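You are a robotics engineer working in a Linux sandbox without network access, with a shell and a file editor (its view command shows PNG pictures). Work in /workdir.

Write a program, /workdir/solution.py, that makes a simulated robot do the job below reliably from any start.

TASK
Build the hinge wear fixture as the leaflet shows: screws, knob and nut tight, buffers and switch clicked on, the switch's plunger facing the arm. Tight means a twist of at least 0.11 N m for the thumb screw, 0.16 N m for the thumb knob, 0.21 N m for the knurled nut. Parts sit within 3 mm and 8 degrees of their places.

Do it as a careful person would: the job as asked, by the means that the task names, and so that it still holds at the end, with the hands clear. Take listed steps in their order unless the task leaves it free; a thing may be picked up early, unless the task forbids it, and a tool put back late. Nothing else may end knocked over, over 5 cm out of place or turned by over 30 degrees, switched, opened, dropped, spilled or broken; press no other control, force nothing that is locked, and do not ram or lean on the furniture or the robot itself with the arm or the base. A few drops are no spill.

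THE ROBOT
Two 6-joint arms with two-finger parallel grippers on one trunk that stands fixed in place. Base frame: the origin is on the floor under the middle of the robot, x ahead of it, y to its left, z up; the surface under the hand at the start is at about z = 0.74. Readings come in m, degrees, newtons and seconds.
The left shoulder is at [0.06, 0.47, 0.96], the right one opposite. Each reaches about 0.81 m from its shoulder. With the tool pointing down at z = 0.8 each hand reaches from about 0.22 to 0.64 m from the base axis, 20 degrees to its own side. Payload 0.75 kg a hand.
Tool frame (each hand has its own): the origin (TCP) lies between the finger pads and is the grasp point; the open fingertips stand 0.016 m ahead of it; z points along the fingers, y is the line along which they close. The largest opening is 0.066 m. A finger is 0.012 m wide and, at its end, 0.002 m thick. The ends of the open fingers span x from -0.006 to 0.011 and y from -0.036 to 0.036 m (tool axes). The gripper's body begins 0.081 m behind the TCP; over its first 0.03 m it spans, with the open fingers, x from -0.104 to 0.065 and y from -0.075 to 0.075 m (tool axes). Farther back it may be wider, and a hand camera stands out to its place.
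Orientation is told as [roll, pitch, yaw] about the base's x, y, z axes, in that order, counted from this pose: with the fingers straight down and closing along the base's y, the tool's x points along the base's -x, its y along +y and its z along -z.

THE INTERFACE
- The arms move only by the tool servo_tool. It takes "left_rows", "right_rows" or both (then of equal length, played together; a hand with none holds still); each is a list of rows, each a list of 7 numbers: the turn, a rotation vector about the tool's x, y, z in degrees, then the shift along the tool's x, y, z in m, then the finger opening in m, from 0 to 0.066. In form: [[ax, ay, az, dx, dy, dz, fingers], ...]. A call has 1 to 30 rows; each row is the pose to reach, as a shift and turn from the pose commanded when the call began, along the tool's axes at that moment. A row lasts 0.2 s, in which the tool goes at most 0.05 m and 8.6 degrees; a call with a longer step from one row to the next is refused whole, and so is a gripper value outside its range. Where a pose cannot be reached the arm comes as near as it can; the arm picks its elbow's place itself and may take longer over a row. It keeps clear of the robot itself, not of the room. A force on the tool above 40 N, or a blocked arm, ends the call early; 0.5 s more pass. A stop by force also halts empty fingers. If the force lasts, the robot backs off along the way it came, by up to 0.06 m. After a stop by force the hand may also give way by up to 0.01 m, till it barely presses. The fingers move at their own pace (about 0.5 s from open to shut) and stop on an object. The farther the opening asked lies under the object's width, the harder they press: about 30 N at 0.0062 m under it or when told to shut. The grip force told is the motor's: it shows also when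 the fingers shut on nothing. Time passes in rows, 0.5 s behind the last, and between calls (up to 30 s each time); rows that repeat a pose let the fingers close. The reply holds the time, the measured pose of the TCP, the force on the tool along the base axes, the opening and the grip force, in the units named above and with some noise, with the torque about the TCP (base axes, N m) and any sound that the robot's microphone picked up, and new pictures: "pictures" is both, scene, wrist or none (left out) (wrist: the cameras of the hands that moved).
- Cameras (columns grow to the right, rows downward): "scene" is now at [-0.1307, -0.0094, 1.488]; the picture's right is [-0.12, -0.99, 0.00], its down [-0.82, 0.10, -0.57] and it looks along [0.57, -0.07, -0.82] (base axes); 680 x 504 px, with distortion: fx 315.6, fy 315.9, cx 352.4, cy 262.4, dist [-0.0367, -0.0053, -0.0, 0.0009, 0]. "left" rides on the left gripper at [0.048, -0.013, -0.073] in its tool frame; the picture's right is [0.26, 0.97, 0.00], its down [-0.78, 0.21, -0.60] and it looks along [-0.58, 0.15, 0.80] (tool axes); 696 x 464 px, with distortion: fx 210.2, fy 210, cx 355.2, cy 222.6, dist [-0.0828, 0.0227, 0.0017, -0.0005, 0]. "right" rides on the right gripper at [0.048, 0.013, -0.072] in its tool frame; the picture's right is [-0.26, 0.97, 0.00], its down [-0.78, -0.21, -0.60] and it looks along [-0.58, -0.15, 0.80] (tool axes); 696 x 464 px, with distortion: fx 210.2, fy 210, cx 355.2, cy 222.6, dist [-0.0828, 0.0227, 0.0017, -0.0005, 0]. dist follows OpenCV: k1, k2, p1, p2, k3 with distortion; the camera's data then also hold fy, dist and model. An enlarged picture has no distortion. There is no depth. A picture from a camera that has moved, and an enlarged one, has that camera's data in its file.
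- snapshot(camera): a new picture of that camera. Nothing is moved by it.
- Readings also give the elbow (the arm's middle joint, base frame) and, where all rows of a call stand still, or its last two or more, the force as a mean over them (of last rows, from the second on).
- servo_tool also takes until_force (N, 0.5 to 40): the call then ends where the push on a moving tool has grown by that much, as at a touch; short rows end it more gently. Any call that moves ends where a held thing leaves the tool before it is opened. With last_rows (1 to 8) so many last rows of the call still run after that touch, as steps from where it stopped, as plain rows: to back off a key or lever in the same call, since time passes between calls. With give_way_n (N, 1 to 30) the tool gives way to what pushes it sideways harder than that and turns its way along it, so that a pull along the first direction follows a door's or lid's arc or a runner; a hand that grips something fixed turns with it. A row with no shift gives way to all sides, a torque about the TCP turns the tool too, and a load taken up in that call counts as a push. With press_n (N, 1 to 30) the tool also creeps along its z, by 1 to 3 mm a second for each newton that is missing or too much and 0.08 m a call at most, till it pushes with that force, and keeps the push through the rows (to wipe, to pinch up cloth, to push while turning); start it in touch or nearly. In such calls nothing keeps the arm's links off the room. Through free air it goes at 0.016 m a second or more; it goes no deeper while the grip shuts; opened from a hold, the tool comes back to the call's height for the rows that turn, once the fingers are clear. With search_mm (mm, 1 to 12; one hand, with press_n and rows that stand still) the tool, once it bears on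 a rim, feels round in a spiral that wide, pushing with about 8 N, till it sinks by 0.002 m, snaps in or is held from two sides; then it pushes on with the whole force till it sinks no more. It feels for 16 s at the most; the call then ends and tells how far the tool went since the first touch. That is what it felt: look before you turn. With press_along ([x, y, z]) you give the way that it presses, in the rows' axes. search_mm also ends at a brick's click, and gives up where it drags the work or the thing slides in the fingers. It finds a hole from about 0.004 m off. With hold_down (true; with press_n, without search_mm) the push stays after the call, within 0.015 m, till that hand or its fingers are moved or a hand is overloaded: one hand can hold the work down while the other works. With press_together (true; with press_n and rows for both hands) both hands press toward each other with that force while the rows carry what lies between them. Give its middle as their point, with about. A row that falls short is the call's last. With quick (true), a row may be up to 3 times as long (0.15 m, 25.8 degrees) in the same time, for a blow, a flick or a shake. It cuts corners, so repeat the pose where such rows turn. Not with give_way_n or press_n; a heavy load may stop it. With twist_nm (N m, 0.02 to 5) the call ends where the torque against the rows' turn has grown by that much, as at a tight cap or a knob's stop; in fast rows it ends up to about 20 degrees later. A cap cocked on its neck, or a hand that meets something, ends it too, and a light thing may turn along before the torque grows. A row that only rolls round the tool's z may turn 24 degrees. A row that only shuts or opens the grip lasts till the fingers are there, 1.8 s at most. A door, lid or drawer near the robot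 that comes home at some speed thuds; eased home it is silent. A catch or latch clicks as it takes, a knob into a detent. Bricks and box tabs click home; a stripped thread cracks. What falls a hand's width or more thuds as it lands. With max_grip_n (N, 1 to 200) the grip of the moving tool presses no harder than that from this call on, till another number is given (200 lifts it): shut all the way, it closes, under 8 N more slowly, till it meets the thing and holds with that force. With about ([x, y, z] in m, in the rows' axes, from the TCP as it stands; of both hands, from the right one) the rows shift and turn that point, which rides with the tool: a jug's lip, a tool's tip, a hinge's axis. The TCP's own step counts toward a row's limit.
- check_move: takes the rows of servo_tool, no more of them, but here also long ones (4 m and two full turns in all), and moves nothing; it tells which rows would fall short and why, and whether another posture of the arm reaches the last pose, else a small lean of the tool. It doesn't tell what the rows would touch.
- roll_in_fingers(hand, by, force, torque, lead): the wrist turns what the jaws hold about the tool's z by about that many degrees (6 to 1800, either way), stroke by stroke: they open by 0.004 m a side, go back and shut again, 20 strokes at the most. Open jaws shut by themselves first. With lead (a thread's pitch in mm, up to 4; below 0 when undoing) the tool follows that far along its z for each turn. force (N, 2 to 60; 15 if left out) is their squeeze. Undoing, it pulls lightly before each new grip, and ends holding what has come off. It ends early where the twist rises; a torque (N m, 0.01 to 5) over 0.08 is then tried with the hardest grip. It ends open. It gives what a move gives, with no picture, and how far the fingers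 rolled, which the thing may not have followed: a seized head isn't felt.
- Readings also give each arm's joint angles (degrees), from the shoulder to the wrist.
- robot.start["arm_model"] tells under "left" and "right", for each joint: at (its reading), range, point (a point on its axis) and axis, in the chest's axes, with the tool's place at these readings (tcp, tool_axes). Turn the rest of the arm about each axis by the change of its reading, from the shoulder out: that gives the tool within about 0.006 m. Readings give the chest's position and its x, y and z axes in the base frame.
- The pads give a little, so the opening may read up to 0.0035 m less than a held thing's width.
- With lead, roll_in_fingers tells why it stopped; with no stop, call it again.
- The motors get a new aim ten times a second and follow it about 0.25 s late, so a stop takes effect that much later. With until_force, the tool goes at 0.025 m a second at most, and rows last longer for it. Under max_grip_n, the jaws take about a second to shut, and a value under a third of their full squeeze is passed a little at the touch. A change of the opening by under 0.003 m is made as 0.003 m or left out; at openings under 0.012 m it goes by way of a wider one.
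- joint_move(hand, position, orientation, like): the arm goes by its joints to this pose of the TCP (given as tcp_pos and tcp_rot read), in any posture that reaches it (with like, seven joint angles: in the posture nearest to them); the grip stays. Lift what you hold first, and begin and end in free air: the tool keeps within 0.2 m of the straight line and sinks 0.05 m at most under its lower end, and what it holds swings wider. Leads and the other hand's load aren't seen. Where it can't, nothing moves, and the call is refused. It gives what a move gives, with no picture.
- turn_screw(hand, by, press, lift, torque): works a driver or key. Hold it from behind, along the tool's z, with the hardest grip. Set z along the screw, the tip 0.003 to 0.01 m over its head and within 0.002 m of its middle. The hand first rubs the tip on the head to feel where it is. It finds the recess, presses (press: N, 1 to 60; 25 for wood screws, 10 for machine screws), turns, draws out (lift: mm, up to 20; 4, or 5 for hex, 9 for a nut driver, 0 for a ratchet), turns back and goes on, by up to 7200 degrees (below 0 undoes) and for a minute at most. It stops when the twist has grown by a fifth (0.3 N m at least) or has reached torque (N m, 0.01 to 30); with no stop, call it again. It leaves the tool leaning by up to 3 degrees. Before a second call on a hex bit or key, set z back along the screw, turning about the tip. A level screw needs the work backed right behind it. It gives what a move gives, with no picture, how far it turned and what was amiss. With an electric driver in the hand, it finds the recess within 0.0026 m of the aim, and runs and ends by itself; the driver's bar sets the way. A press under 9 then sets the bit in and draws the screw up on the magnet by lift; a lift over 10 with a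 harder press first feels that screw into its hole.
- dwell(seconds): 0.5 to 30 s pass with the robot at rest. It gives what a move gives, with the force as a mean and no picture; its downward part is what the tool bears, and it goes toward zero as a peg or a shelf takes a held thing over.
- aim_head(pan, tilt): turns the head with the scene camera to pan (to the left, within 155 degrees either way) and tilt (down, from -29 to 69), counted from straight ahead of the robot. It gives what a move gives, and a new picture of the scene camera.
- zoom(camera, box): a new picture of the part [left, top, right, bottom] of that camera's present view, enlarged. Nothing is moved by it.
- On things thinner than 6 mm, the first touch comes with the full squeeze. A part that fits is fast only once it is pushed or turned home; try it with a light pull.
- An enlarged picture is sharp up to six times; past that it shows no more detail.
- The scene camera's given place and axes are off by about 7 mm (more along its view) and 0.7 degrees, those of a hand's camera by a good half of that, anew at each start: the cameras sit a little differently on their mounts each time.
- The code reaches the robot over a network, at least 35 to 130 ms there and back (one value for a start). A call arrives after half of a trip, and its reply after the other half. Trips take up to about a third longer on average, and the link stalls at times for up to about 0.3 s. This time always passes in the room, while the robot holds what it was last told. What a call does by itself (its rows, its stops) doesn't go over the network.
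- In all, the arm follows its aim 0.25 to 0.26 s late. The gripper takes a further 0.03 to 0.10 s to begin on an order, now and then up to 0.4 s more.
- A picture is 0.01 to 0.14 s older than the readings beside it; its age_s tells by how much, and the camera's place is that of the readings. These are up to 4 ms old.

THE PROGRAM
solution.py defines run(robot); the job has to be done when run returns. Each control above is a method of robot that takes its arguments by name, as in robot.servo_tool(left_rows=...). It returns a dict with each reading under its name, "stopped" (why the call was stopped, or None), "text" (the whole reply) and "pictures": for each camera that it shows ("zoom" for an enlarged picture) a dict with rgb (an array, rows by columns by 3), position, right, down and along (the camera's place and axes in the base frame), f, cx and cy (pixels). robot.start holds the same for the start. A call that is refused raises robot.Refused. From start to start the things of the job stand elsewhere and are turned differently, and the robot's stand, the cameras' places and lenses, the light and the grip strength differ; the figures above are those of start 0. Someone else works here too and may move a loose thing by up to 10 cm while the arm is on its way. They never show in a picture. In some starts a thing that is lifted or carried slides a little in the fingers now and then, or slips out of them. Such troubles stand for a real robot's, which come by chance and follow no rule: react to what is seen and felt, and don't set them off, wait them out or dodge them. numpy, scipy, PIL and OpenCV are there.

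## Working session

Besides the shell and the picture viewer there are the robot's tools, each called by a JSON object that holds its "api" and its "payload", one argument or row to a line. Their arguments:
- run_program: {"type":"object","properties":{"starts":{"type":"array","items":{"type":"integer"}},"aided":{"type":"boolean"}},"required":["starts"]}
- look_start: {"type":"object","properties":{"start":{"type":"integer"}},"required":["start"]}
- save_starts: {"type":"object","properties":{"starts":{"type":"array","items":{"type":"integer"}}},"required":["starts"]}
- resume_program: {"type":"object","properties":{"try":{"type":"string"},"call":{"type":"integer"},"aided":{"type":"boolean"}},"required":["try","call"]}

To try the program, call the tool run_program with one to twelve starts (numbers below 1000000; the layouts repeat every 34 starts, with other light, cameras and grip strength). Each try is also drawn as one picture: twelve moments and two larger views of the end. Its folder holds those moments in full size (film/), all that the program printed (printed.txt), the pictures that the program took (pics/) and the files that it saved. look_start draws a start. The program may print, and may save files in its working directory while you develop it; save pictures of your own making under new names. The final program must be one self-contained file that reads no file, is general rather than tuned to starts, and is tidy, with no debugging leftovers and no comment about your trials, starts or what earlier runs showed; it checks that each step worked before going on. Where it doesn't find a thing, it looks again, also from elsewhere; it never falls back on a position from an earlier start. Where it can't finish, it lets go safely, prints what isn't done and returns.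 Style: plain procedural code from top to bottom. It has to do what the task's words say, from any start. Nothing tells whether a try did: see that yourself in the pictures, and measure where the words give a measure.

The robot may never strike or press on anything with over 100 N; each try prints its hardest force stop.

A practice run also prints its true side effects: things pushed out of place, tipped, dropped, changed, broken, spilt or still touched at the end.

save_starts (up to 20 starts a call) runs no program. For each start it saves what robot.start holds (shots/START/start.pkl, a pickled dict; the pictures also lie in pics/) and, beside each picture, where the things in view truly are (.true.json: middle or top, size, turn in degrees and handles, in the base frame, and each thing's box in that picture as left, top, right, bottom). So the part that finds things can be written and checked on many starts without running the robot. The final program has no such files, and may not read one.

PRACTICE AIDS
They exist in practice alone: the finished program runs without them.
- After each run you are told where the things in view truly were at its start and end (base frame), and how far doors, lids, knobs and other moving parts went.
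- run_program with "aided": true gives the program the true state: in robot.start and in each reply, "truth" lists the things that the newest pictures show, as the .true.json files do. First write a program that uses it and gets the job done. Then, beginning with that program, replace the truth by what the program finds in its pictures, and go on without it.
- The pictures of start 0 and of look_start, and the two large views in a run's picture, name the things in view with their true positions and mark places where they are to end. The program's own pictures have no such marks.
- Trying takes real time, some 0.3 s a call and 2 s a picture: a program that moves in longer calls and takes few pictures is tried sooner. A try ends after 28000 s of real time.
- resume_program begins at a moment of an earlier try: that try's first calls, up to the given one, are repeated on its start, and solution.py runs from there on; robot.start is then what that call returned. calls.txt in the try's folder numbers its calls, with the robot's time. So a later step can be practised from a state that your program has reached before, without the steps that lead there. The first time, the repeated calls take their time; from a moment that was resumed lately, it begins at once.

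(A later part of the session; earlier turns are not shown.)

```bash
cd /workdir/src; wc -l p*.py; cat p9_job.py
```

```text
   134 p1_geom.py
   103 p2_shapes.py
   151 p3_fit.py
   243 p4_arm.py
   121 p5_calib.py
   262 p6_plan.py
   270 p7_survey.py
   331 p8_handle.py
   528 p9_job.py
  2143 total


# ---------------------------------------------------------------- bringing the fixture within reach

def footprint(T):
    return map_pixels(moved(T, box(-155, 155, -75, 75, 0, 0)))


def lane(goal):
    """For each pixel of the map, how far it is from what the fixture sweeps on its way to the goal."""
    area = paint(np.ones(MAP_SIZE[::-1], np.uint8), np.vstack([footprint(state.fixture.T), footprint(goal)]), 0)
    return cv2.distanceTransform(area, cv2.DIST_L2, 3)


def least_under(thing, distances):
    return distances[map_cells(moved(thing.T, thing.cloud))].min()


def reach_cost(T):
    """How awkward it is, with the fixture at T, to work on it from above and to bring the long parts to it."""
    tools = shift(*moved(T, [(-123, 20, 70), (-123, -20, 70), (-75, 0, 130), (85, 0, 133)]).T) @ TOOL_DOWN
    cost = np.minimum(np.min([posture_costs(hand, tools, 20) for hand in HANDS], axis=0), 99).sum()
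    for name, point in (("switch", (20, 52, 76)), ("door arm", (15, 0, 143))):
        thing, point = state.things[name], moved(T, [point])
        if thing.T is not None and not thing.base:
            hand = HANDS[int(centre(thing)[1] < 0)]
            tool = shift(*point.T) @ tool_poses(heading(point - SHOULDER[hand]), 12, 0)
            cost += min(posture_costs(hand, tool, 20)[0], 6)
    return cost


def working_place():
    """The place for the fixture that is best to reach and disturbs least."""
    start, options = state.fixture.T, []
    square = turn("z", 90 * np.sign(heading(start[:3, 0])))
    for goal in shift(*grid(range(400, 521, 10), range(-250, 251, 10))) @ square:
        nearer, aside = start[0, 3] - goal[0, 3], abs(start[1, 3] - goal[1, 3])
        if aside < 10 + 0.35 * nearer and state.spare[map_cells(moved(goal, box(-150, 150, -70, 70, 0, 0)))].min() > 4:
            cost = np.mean([reach_cost(shift(x, y) @ goal) for x, y in ((0, 0), (4, 5), (4, -5))])
            options.append((cost + abs(nearer) / 60 + aside / 25, goal))
    for _, goal in sorted(options, key=lambda option: option[0]):
        rack = state.things["rack"]
        if rack.T is None or least_under(rack, lane(goal)) > 10:
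            return goal
    return start


def leaning_tools(points, opening, rise, distance=0):
    """Tool poses of all leans with the pads' middle that far short of the points, and what they cost each hand."""
    k, bearing, tilt, spin = grid(range(len(points)), range(-90, 91, 15), range(0, 61, 10), (0, 180))
    tools = shift(*np.array(points)[k].T) @ tool_poses(bearing, tilt, spin) @ shift(*-PAD - [0, 0, distance])
    return tools, tool_costs(tools, opening, rise)


def pulling_tool(hand, point, way, hooks):
    """The best tool pose to pull with: shut fingertips standing on the point, or fingers round a post there."""
    map_room()
    tools, costs = leaning_tools([point + [0, 0, 14 * hooks]], 1 if hooks else 32, 45)
    costs += posture_costs(hand, shift(*way) @ tools, 45)
    costs += 15 * tools[:, 0, 2] ** 2 if hooks else 30 * (1 - abs(tools[:, 0, 1]))
    costs[1 - HANDS.index(hand)] = np.inf
    tool = cheapest(tools, costs)[1]
    tips = moved(tool, [(-1.9, 0, 15.7), (8.1, 0, 15.7)])
    return shift(*(point - tips[tips[:, 2].argmin()]) * hooks) @ tool


def pull_fixture(goal):
    """Draws the fixture to the goal, with one hand pressed into the block's pocket and the other one on a post."""
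    fixture = state.fixture
    near = -np.sign(fixture.T[0, 1])
    hook, grip = HANDS if near < 0 else HANDS[::-1]
    tools, ways = {}, {}
    for hand, point in ((grip, (128.1, near * 50, 44)), (hook, (-103, near * 20, 39.5))):
        ways[hand] = (moved(goal, point) - moved(fixture.T, point)) * [1, 1, 0]
        hold = inverse(fixture.T) @ pulling_tool(hand, moved(fixture.T, point), ways[hand], hand == hook)
        state.arms[hand].opening = 0 if hand == hook else 34
        go_to(hand, joints_for(hand, shift(z=45) @ fixture.T @ hold))
        sight_base(hand, fixture, moved(fixture.T, point))
        tools[hand] = fixture.T @ hold
        slide(hand, shift(z=12) @ tools[hand])
        settle(hand, shift(z=2) @ tools[hand], 1.5)
        say("pull", hand, 180 - lean(tools[hand]), heading(tools[hand][:3, 2]), to_twist(hold)[3:], miss(hand, tools[hand]), ways[hand]) #D
    set_opening(grip, 0)
    slide(hook, shift(z=-4) @ tools[hook], 0.1)
    tools[hook] = shift(-3.5, 0, miss(hook, tools[hook])[2]) @ tools[hook]
    forces = {hook: np.array([-8.0, 0, -12]), grip: np.array([-8.0, 0, 0])}
    ends = np.r_[0, np.linspace(0, 1, int(max(length(way) for way in ways.values()) / 15) + 3), 1]
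    for share, end in zip(ends, ends[1:]):
        commands = {}
        for hand, way in ways.items():
            goals = joints_for(hand, shift(*np.outer(way, np.linspace(share, end, 5))) @ tools[hand])
            loads = [bend(hand, q, forces[hand] * (end > 0 or [0, 0, 1])) for q in goals]
            commands[hand] = (aimed(goals[0], goals) + np.clip(loads, -5, 5))[1:]
        send(commands)
        lags = {hand: miss(hand, shift(*way * end) @ tools[hand]) for hand, way in ways.items()}
        for hand, lag in lags.items():
            forces[hand] = np.clip(forces[hand] - 0.6 * (lag - np.clip(lag, -4, 4)), (-20, -5, -10), (0, 5, 0))
            say("pulled", hand, lag, forces[hand], state.reply[hand + "_force"]) #D
        forces[hook][2] = 0.6 * forces[hook][0] - 10 - state.setbacks
        if abs(lags[hook][2]) > 5 or length(lags[hook]) > 19 or not grips(grip, 15.7):
            break
    for hand in HANDS:
        relax(hand)
    move_fixture(shift(*moved(true_tool(grip), PAD)[:2] - moved(tools[grip], PAD)[:2]) @ fixture.T)
    set_opening(grip, 34)
    for hand in HANDS:
        lift(hand)


def bring_within_reach():
    """Clears the way and draws the fixture nearer, till the fingers can work on it from above."""
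    for _ in range(8):
        goal = working_place()
        say("goal", to_twist(goal), reach_cost(goal), "now", to_twist(state.fixture.T), reach_cost(state.fixture.T)) #D
        now, best = reach_cost(state.fixture.T), reach_cost(goal)
        if now < best + (20 if state.things["bracket"].base else 3):
            return
        if now < 99 and length(footprint(state.fixture.T) - footprint(goal), axis=1).max() < 15:
            return
        for name in STEPS:
            with suppress(Trouble):
                look_for(state.things[name])
        distances = lane(goal)
        berths = {name: 55 if name == "switch" else 10 for name in STEPS}
        in_lane = [thing for thing in placed()
                   if not thing.base and least_under(thing, distances) < berths.get(thing.name, 0)]
        for thing in sorted(in_lane, key=lambda thing: berths[thing.name] - thing.height):
            state.spare[distances < berths[thing.name] + 8] = 0
            fetch(thing, goal @ on_fixture(thing), aside=True)
        if not in_lane:
            pull_fixture(goal)
        survey()
        checkpoint("cleared" if in_lane else "pulled") #D
    raise Trouble("the fixture does not come within reach")


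# ------------------------------------------------------------------------------------- assembly

def step(base, seat, depth, stop=0, twist=0, clicks=False, hang=8.5, tilt=8, play=3):
    """Where a part sits on its base, and how far it slides on.

    At the stop above its seat, a thread takes it, to be tightened to the twist in N m, or a catch that clicks.
    When it is let go, it may still hang higher, tilt and lie aside by its play.
    """
    return Record(base=base, seat=shift(*seat), depth=depth, stop=stop, twist=twist, clicks=clicks,
                  hang=stop or hang, tilt=tilt, play=play)


STEPS = {"bracket": step("fixture", (-75, 0, 40), 4.5, hang=0, tilt=1.3),
         "first screw": step("bracket", (-48, 20, -7), 12, 5.5, 0.11),
         "second screw": step("bracket", (-48, -20, -7), 12, 5.5, 0.11),
         "thrust washer": step("bracket", (0, 0, 5), 80),
         "bearing": step("bracket", (0, 0, 9), 76),
         "door arm": step("bracket", (0, 0, 23), 62, hang=0.5, play=4.5),
         "bush": step("bracket", (0, 0, 24), 61, hang=10.5),
         "sleeve": step("bracket", (0, 0, 43), 42),
         "top washer": step("bracket", (0, 0, 63), 22),
         "knob": step("bracket", (0, 0, 67.5), 17.5, 7.5, 0.16),
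         "black disc": step("door arm", (160, 0, 12), 53),
         "silver disc": step("door arm", (160, 0, 24), 41),
         "gold disc": step("door arm", (160, 0, 36), 29),
         "nut": step("door arm", (160, 0, 48), 17, 7.5, 0.21),
         "switch": step("fixture", (20, 52, 46.7), 8.2, 1.5, clicks=True),
         "first buffer": step("fixture", (128.1, 50, 55.2), 11.8, 1.5, clicks=True),
         "second buffer": step("fixture", (128.1, -50, 55.2), 11.8, 1.5, clicks=True)}


def on_fixture(thing):
    """The part's pose in the fixture's frame when all is built."""
    if thing is state.fixture:
        return np.eye(4)
    return on_fixture(state.things[STEPS[thing.name].base]) @ STEPS[thing.name].seat


def built_before(thing, seat):
    """The fixture and the parts that come before the thing, as they will stand when the thing's seat is there."""
    names = ["fixture", *STEPS]
    return [Record(solids=other.solids, T=seat @ inverse(on_fixture(thing)) @ on_fixture(other))
            for other in map(state.things.get, names[:names.index(thing.name)])]


def seat_of(thing):
    return state.things[STEPS[thing.name].base].T @ STEPS[thing.name].seat


def raised(thing):
    """How high the part is above its seat."""
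    return (inverse(seat_of(thing)) @ thing.T)[2, 3]


def sits(thing, T, height):
    """Whether the part in the pose T is on its seat, or straight above it by no more than the height."""
    off, task = inverse(seat_of(thing)) @ T, STEPS[thing.name]
    return length(off[:2, 3]) < task.play and -6 < off[2, 3] < height + 3 and lean(off) < task.tilt


def slide_on(hand, tool, task, boldness):
    """Lowers the held part from its entry to its stop; tells how high above the seat it comes to rest.

    Where it catches, it is lifted a little and tried with another aim, the farther off the greater the boldness.
    """
    depth, stop = task.depth, task.stop
    slide(hand, shift(z=depth + 11) @ tool)
    sag = max(depth + 11 - miss(hand, tool)[2], 0)
    aim = shift(z=-depth - 3) @ settle(hand, shift(z=depth + 3) @ tool, 0.7, sag)
    height, caught_at, catches = depth + 3, depth, 0
    while True:
        height = max(height - 8, stop - 4)
        lower(hand, shift(z=height) @ aim)
        off = miss(hand, tool)
        say("  down", round(height, 1), off, state.reply[hand + "_force"]) #D
        if off[2] < stop + 2.5 and height < stop:
            return off[2]
        if off[2] > height + 4:
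            catches, caught_at = 1 + catches * (off[2] > caught_at - 5), min(caught_at, off[2])
            if catches > (3 if off[2] < task.hang + 2.5 else 8):
                return off[2]
            radius = (1.1 + boldness / 2) * np.sqrt(catches - 1) if off[2] > depth - 2.5 else 0.25 * (catches - 1)
            search = radius * np.array([np.cos(2.4 * catches + boldness), np.sin(2.4 * catches + boldness)])
            aim, height = shift(*search - 0.6 * np.clip(off[:2], -2, 2)) @ aim, off[2] + 3
            slide(hand, shift(z=height + 1) @ aim, 0.15)


def put_on(thing):
    """Fetches the part and slides it onto its seat, as far as it goes without turning or force."""
    task = STEPS[thing.name]
    base = state.things[task.base]
    move = fetch(thing, seat_of(thing))
    hand = move.hand
    checkpoint("fetched " + thing.name) #D
    for attempt in range(4):
        map_room()
        target = moved(seat_of(thing), [0, 0, task.depth])
        tool = holding_pose(hand, seat_of(thing), move.put)
        lookout = viewing_pose(hand, shift(z=task.depth) @ tool, target, 12 * (attempt % 2))
        if not attempt:
            bring_over(hand, shift(z=12) @ lookout)
        slide(hand, lookout)
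        check_hold(hand)
        sight_base(hand, base, target)
        tool = holding_pose(hand, seat_of(thing), move.put)
        state.clicked = False
        height = slide_on(hand, tool, task, min(attempt, 2))
        if height < task.hang + 2.5 + np.clip(task.depth - task.hang - 6, 0, attempt + 1):
            break
        slide(hand, shift(z=task.depth + 14) @ tool)
    else:
        raise Trouble(f"the {thing.name} does not go on")
    relax(hand)
    checkpoint("on " + thing.name) #D
    let_go(hand)
    thing.base, thing.T = base, shift(z=height) @ seat_of(thing)
    check_seat(hand, thing, task.hang)


def ease_in(bush):
    """Works the door arm to and fro across the pin, so that the bush drops into its hole."""
    door_arm = state.things["door arm"]
    map_room(door_arm)
    choices, widths, _ = grasps(door_arm)
    tools = door_arm.T @ choices[widths == door_arm.width]
    hand, tool = cheapest(tools, tool_costs(tools, door_arm.width + 12, 60))
    arm = state.arms[hand]
    arm.opening = door_arm.width + 16
    bring_over(hand, shift(z=60) @ tool)
    slide(hand, shift(z=15) @ tool)
    settle(hand, tool, 1.4)
    relax(hand)
    set_opening(hand, 0)
    tool = true_tool(hand)
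    hole = moved(inverse(tool), door_arm.T[:3, 3]) #D
    for angle in np.radians(state.chance.uniform(0, 360) + 157.5 * np.arange(10)):
        way = np.array([np.cos(angle), np.sin(angle), 0])
        goal = joints_for(hand, shift(*5 * way + [0, 0, 1]) @ tool)
        rows = spaced(hand, aimed(arm.q, [goal]) + bend(hand, goal, 2.5 * way), 0.05)
        send({hand: rows + rows[-1:]})
        say("stir", moved(true_tool(hand), hole)[:2] - door_arm.T[:2, 3], state.reply[hand + "_force"]) #D
    relax(hand)
    set_opening(hand, door_arm.width + 12)
    lift(hand)
    check_seat(hand, bush, STEPS["bush"].hang)


def fit_over_seat(view, thing, way, height):
    """The best fit of the part, turned that way, between its seat and a little more than the height above it."""
    seat = seat_of(thing)
    errors = freedom(moved(seat, thing.grips[0].point * [0, 0, 1]), 1, (0.7, 0.7, 3))
    fits = [fit(view, thing.shape, shift(z=z) @ seat @ way, errors, 0, (8, 6, 4, 3, 2, 1.5, 1))
            for z in range(0, int(height) + 13, 3)]
    for found in fits:
        found.support *= min(found.count / 60, 1)
        if thing.name == "bracket":  # its plate's outline also fits the empty pocket
            found.support = min(found.support, 3 * shank_support(view, thing, found.T))
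    return best_fit(fits)


def check_seat(hand, thing, height):
    """Sees that the part sits on its seat, or at most by the height above it.

    The first look is from where the hand is, if one is given; in doubt, it looks from other sides too.
    """
    looks = []
    while len(looks) < 3:
        if looks or not hand:
            map_room()
            tools, costs = leaning_tools([moved(thing.T, [0, 0, thing.height])], FULL_OPENING, 10, 45)
            hand, tool = cheapest(tools, costs + state.chance.uniform(0, 12, costs.shape))
            bring_over(hand, tool)
        set_opening(hand, FULL_OPENING)
        sight_fixture(hand, centre(thing))
        seat = seat_of(thing)
        view = hand_view(hand, moved(thing.T, thing.cloud), 14)
        view.blockers += in_the_way(thing)
        found = fit_over_seat(view, thing, np.eye(4), height)
        if found.support < 0.85 and thing.round and not thing.even:
            upturned = fit_over_seat(view, thing, upside_down(thing), height)
            found = upturned if upturned.support > found.support + 0.12 else found
        show("check " + thing.name, view, found) #D
        off = to_twist(inverse(seat) @ found.T)
        say("check", thing.name, off) #D
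        if found.support > 0.45 and sits(thing, found.T, height):
            thing.T = seat @ (shift(z=off[5] * (off[5] > 2.3)) if thing.round else turn("z", off[2]))
            return
        looks.append(found)
    if best_fit(looks).support > 0.55:
        thing.T = best_fit(looks).T
    else:
        thing.T = thing.base = None
    raise Trouble(f"the {thing.name} does not sit on its seat")


def tighten(thing):
    """Screws the part down stroke by stroke, and then slowly up to its twist."""
    task = STEPS[thing.name]
    map_room(thing)
    opening, spins = thing.width + 7, np.arange(-150, 151, 5)
    tools = seat_of(thing) @ shift(z=thing.height - 4) @ turn("z", np.arange(360)) @ TOOL_DOWN @ shift(-1, 0, -PAD[2])
    hand = cheapest(tools, tool_costs(tools, opening, 20))[0]
    arm, angles = state.arms[hand], joints_for(hand, tools)[:, 5]
    tools = tools[abs(angles - spins[:, None]).argmin(1)]
    blocked = np.flatnonzero(np.r_[True, gripper_room(tools, opening) < 3, True])
    k = np.diff(blocked).argmax()
    tool, first, last = tools[blocked[k]], spins[blocked[k]], spins[blocked[k + 1] - 2]
    say("tighten", hand, first, last) #D
    arm.opening = FULL_OPENING
    bring_over(hand, shift(z=task.stop + 28) @ tool)
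    tool = shift(*spot(hand, thing, 2)[:2, 3]) @ tool
    arm.opening = opening + 6
    slide(hand, shift(z=task.stop + 18) @ tool, 0.1)

    def grip_anew():
        rolls = np.linspace(arm.q[5], first, int(abs(arm.q[5] - first) / 23) + 2)
        back = [np.r_[arm.command[:5], angle] for angle in rolls]
        send({hand: back[:1] * 2 + back + back[-1:]}, [arm.opening] + [opening] * (len(back) + 2))
        say("   at", miss(hand, tool)) #D
        if length(miss(hand, tool)) > 2.3:
            slide(hand, shift(z=14) @ tool, 0.2)
            settle(hand, tool, 0.8)
            relax(hand)
        set_opening(hand, 0)
        if not grips(hand, thing.width):
            raise Trouble(f"the fingers miss the {thing.name}")

    def roll(angle, **options):
        rows = [arm.command + [0, 0, 0, 0, 0, a] for a in np.linspace(0, angle, int(angle / 9) + 2)[1:]]
        reply = send({hand: rows + rows[-1:]}, **options)
        return np.inf if reply["stopped"] else (arm.command - arm.q - friction(arm.q))[5] / JOINT_GIVE[5]

    def snug():
        """Turns on in small steps till the twist is well over what is asked; tells the most that was felt."""
        set_opening(hand, opening)
        slide(hand, shift(z=15) @ true_tool(hand), 0.2)
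        grip_anew()
        twists = [0]
        while max(twists) < 1.4 * task.twist and len(twists) < 12 and arm.command[5] + 4 < last:
            twists.append(roll(4))
        say("snug", np.array(twists), round(arm.gap, 1), state.reply[hand + "_wrist_torque"]) #D
        return max(twists)

    turned, felt = 0, []
    while sum(twist > 1.4 * task.twist for twist in felt) < 2 and sum(twist > 1.1 * task.twist for twist in felt) < 4:
        if turned > 360 * (task.depth + 5):
            raise Trouble(f"the {thing.name} turns without getting tight")
        if felt and felt[-1] > 0.8 * task.twist:
            felt.append(snug())
        else:
            grip_anew()
            felt = [min(roll(last - first, twist_nm=task.twist), task.twist)]
            say("stroke", turned, round(felt[0], 3), round(arm.gap, 1), state.reply[hand + "_wrist_torque"]) #D
        turned += last - first
    set_opening(hand, opening)
    thing.T = seat_of(thing)
    lift(hand)
    check_seat(hand, thing, 0)


def press_home(thing):
    """Presses on the part with the fingertips, harder and harder, till it clicks or is down on its seat."""
    task = STEPS[thing.name]
    opening, state.clicked = 0 if task.clicks else 14, False
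    map_room(thing)
    hand, tool = cheapest(*leaning_tools([moved(thing.T, [0, 0, thing.height + 6])], opening + 1, 35))
    state.arms[hand].opening = FULL_OPENING
    bring_over(hand, shift(z=30) @ tool)
    tool = shift(*spot(hand, thing, 2)[:2, 3]) @ tool
    set_opening(hand, opening)
    settle(hand, shift(z=5) @ tool, 0.7)
    with suppress(Blocked):
        slide(hand, shift(z=-2) @ tool, 0.05)
        levels = [miss(hand, tool)[2]] * 2
        for force in range(4, 37, 4):
            sunk = levels[0] - levels[-2] > raised(thing) - 1.5 and levels[-2] - levels[-1] < 0.4
            if state.clicked or (sunk and force > 12 and not task.clicks):
                break
            goal = joints_for(hand, shift(z=levels[-1]) @ tool)
            load = bend(hand, goal, [0, 0, -force])
            rows = spaced(hand, [goal - droop(goal) + load + np.clip(load / 0.3, -1, 1) * friction(goal)], 0.1)
            send({hand: rows + rows[-1:]})
            levels.append(miss(hand, tool)[2])
            say("press", force, miss(hand, tool), state.reply[hand + "_force"], state.clicked) #D
    thing.T = seat_of(thing)
    lift(hand)
    check_seat(hand, thing, 0)
    if task.clicks and not state.clicked and state.setbacks < 3:
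        raise Trouble(f"the {thing.name} does not click")


def may_have_dropped_on(thing):
    """Whether a loose part is seen nowhere, or about where its seat is."""
    return thing.T is None or length((centre(thing) - moved(seat_of(thing), thing.middle))[:2]) < 60


def mount(thing):
    task = STEPS[thing.name]
    state.clicked &= state.setbacks > 0
    if state.setbacks and not thing.base and may_have_dropped_on(thing):
        thing.base, thing.T = state.things[task.base], seat_of(thing)
    if state.setbacks and thing.base:
        with suppress(Trouble):
            check_seat(None, thing, task.hang)
        if not thing.base:
            survey()
    if state.setbacks and not thing.base and thing.name == "first screw":
        bracket = state.things["bracket"]
        if bracket.base and sits(bracket, bracket.T, 0):
            check_seat(None, bracket, 0)
        mount(bracket)
    if not thing.base or not sits(thing, thing.T, task.hang):
        put_on(thing)
        checkpoint("put " + thing.name) #D
    if thing.name == "bush" and raised(thing) > 6:
        ease_in(thing)
    if task.twist:
        tighten(thing)
    elif not state.clicked if task.clicks else thing.round and raised(thing) > 2.3:
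        press_home(thing)


# -------------------------------------------------------------------------------------- the job

def prepare():
    """Finds the fixture, learns the errors of the arms and of the head's camera from it, and finds the parts."""
    view = scene_view()
    read_table(view, True)
    calibrate()
    fixture = state.fixture
    found = fit(make_view(view.rgb, view.T, view.f, view.centre), fixture.shape, fixture.T,
                freedom(view.T[:3, 3], 0.7, 7), 30, WIDE[5:])
    say("scene", found.support, to_twist(fixture.T @ inverse(found.T))) #D
    if found.support > 0.6:
        state.scene_error = fixture.T @ inverse(found.T) @ state.scene_error
    survey()


def clear_hands():
    """Sets down what a hand still holds where it came from, lets go and parks the arms."""
    for hand, arm in state.arms.items():
        if state.room is None:
            travel(hand, [parking(hand)])
        elif arm.held and grips(hand, arm.width):
            lift(hand)
            bring_over(hand, shift(z=40) @ arm.taken_at)
            touch_down(hand, arm.taken_at)
            let_go(hand)
        elif length(arm.q - parking(hand)) > 5:
            arm.held = None
            relax(hand)
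            set_opening(hand, arm.opening or arm.gap + 9)
            lift(hand)
    park(*HANDS)


def persist(action, *things):
    """Does the action. After a setback it clears the hands, looks at everything anew and tries another way."""
    for state.setbacks in range(7):
        try:
            if state.setbacks:
                clear_hands()
            if state.setbacks and action is not prepare:
                survey()
                bring_within_reach()
            action(*things)
            return
        except Exception as trouble:
            print("Setback:", trouble)
            say("SETBACK", trouble); state.room is None or checkpoint("setback") #D
            if not isinstance(trouble, Trouble): import traceback; say(traceback.format_exc()) #D
    raise Trouble("too many setbacks")


def run(robot):
    start_up(robot)
    to_do = list(STEPS)
    try:
        persist(prepare)
        checkpoint("prepared") #D
        persist(bring_within_reach)
        while to_do:
            persist(mount, state.things[to_do[0]])
            checkpoint("mounted " + to_do[0]) #D
            to_do.pop(0)
    except Trouble:
        print("Not done:", ", ".join(to_do))
    for _ in range(3):
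        with suppress(Trouble, robot.Refused):
            clear_hands()
            return
    print("Not done: clearing the hands")
```

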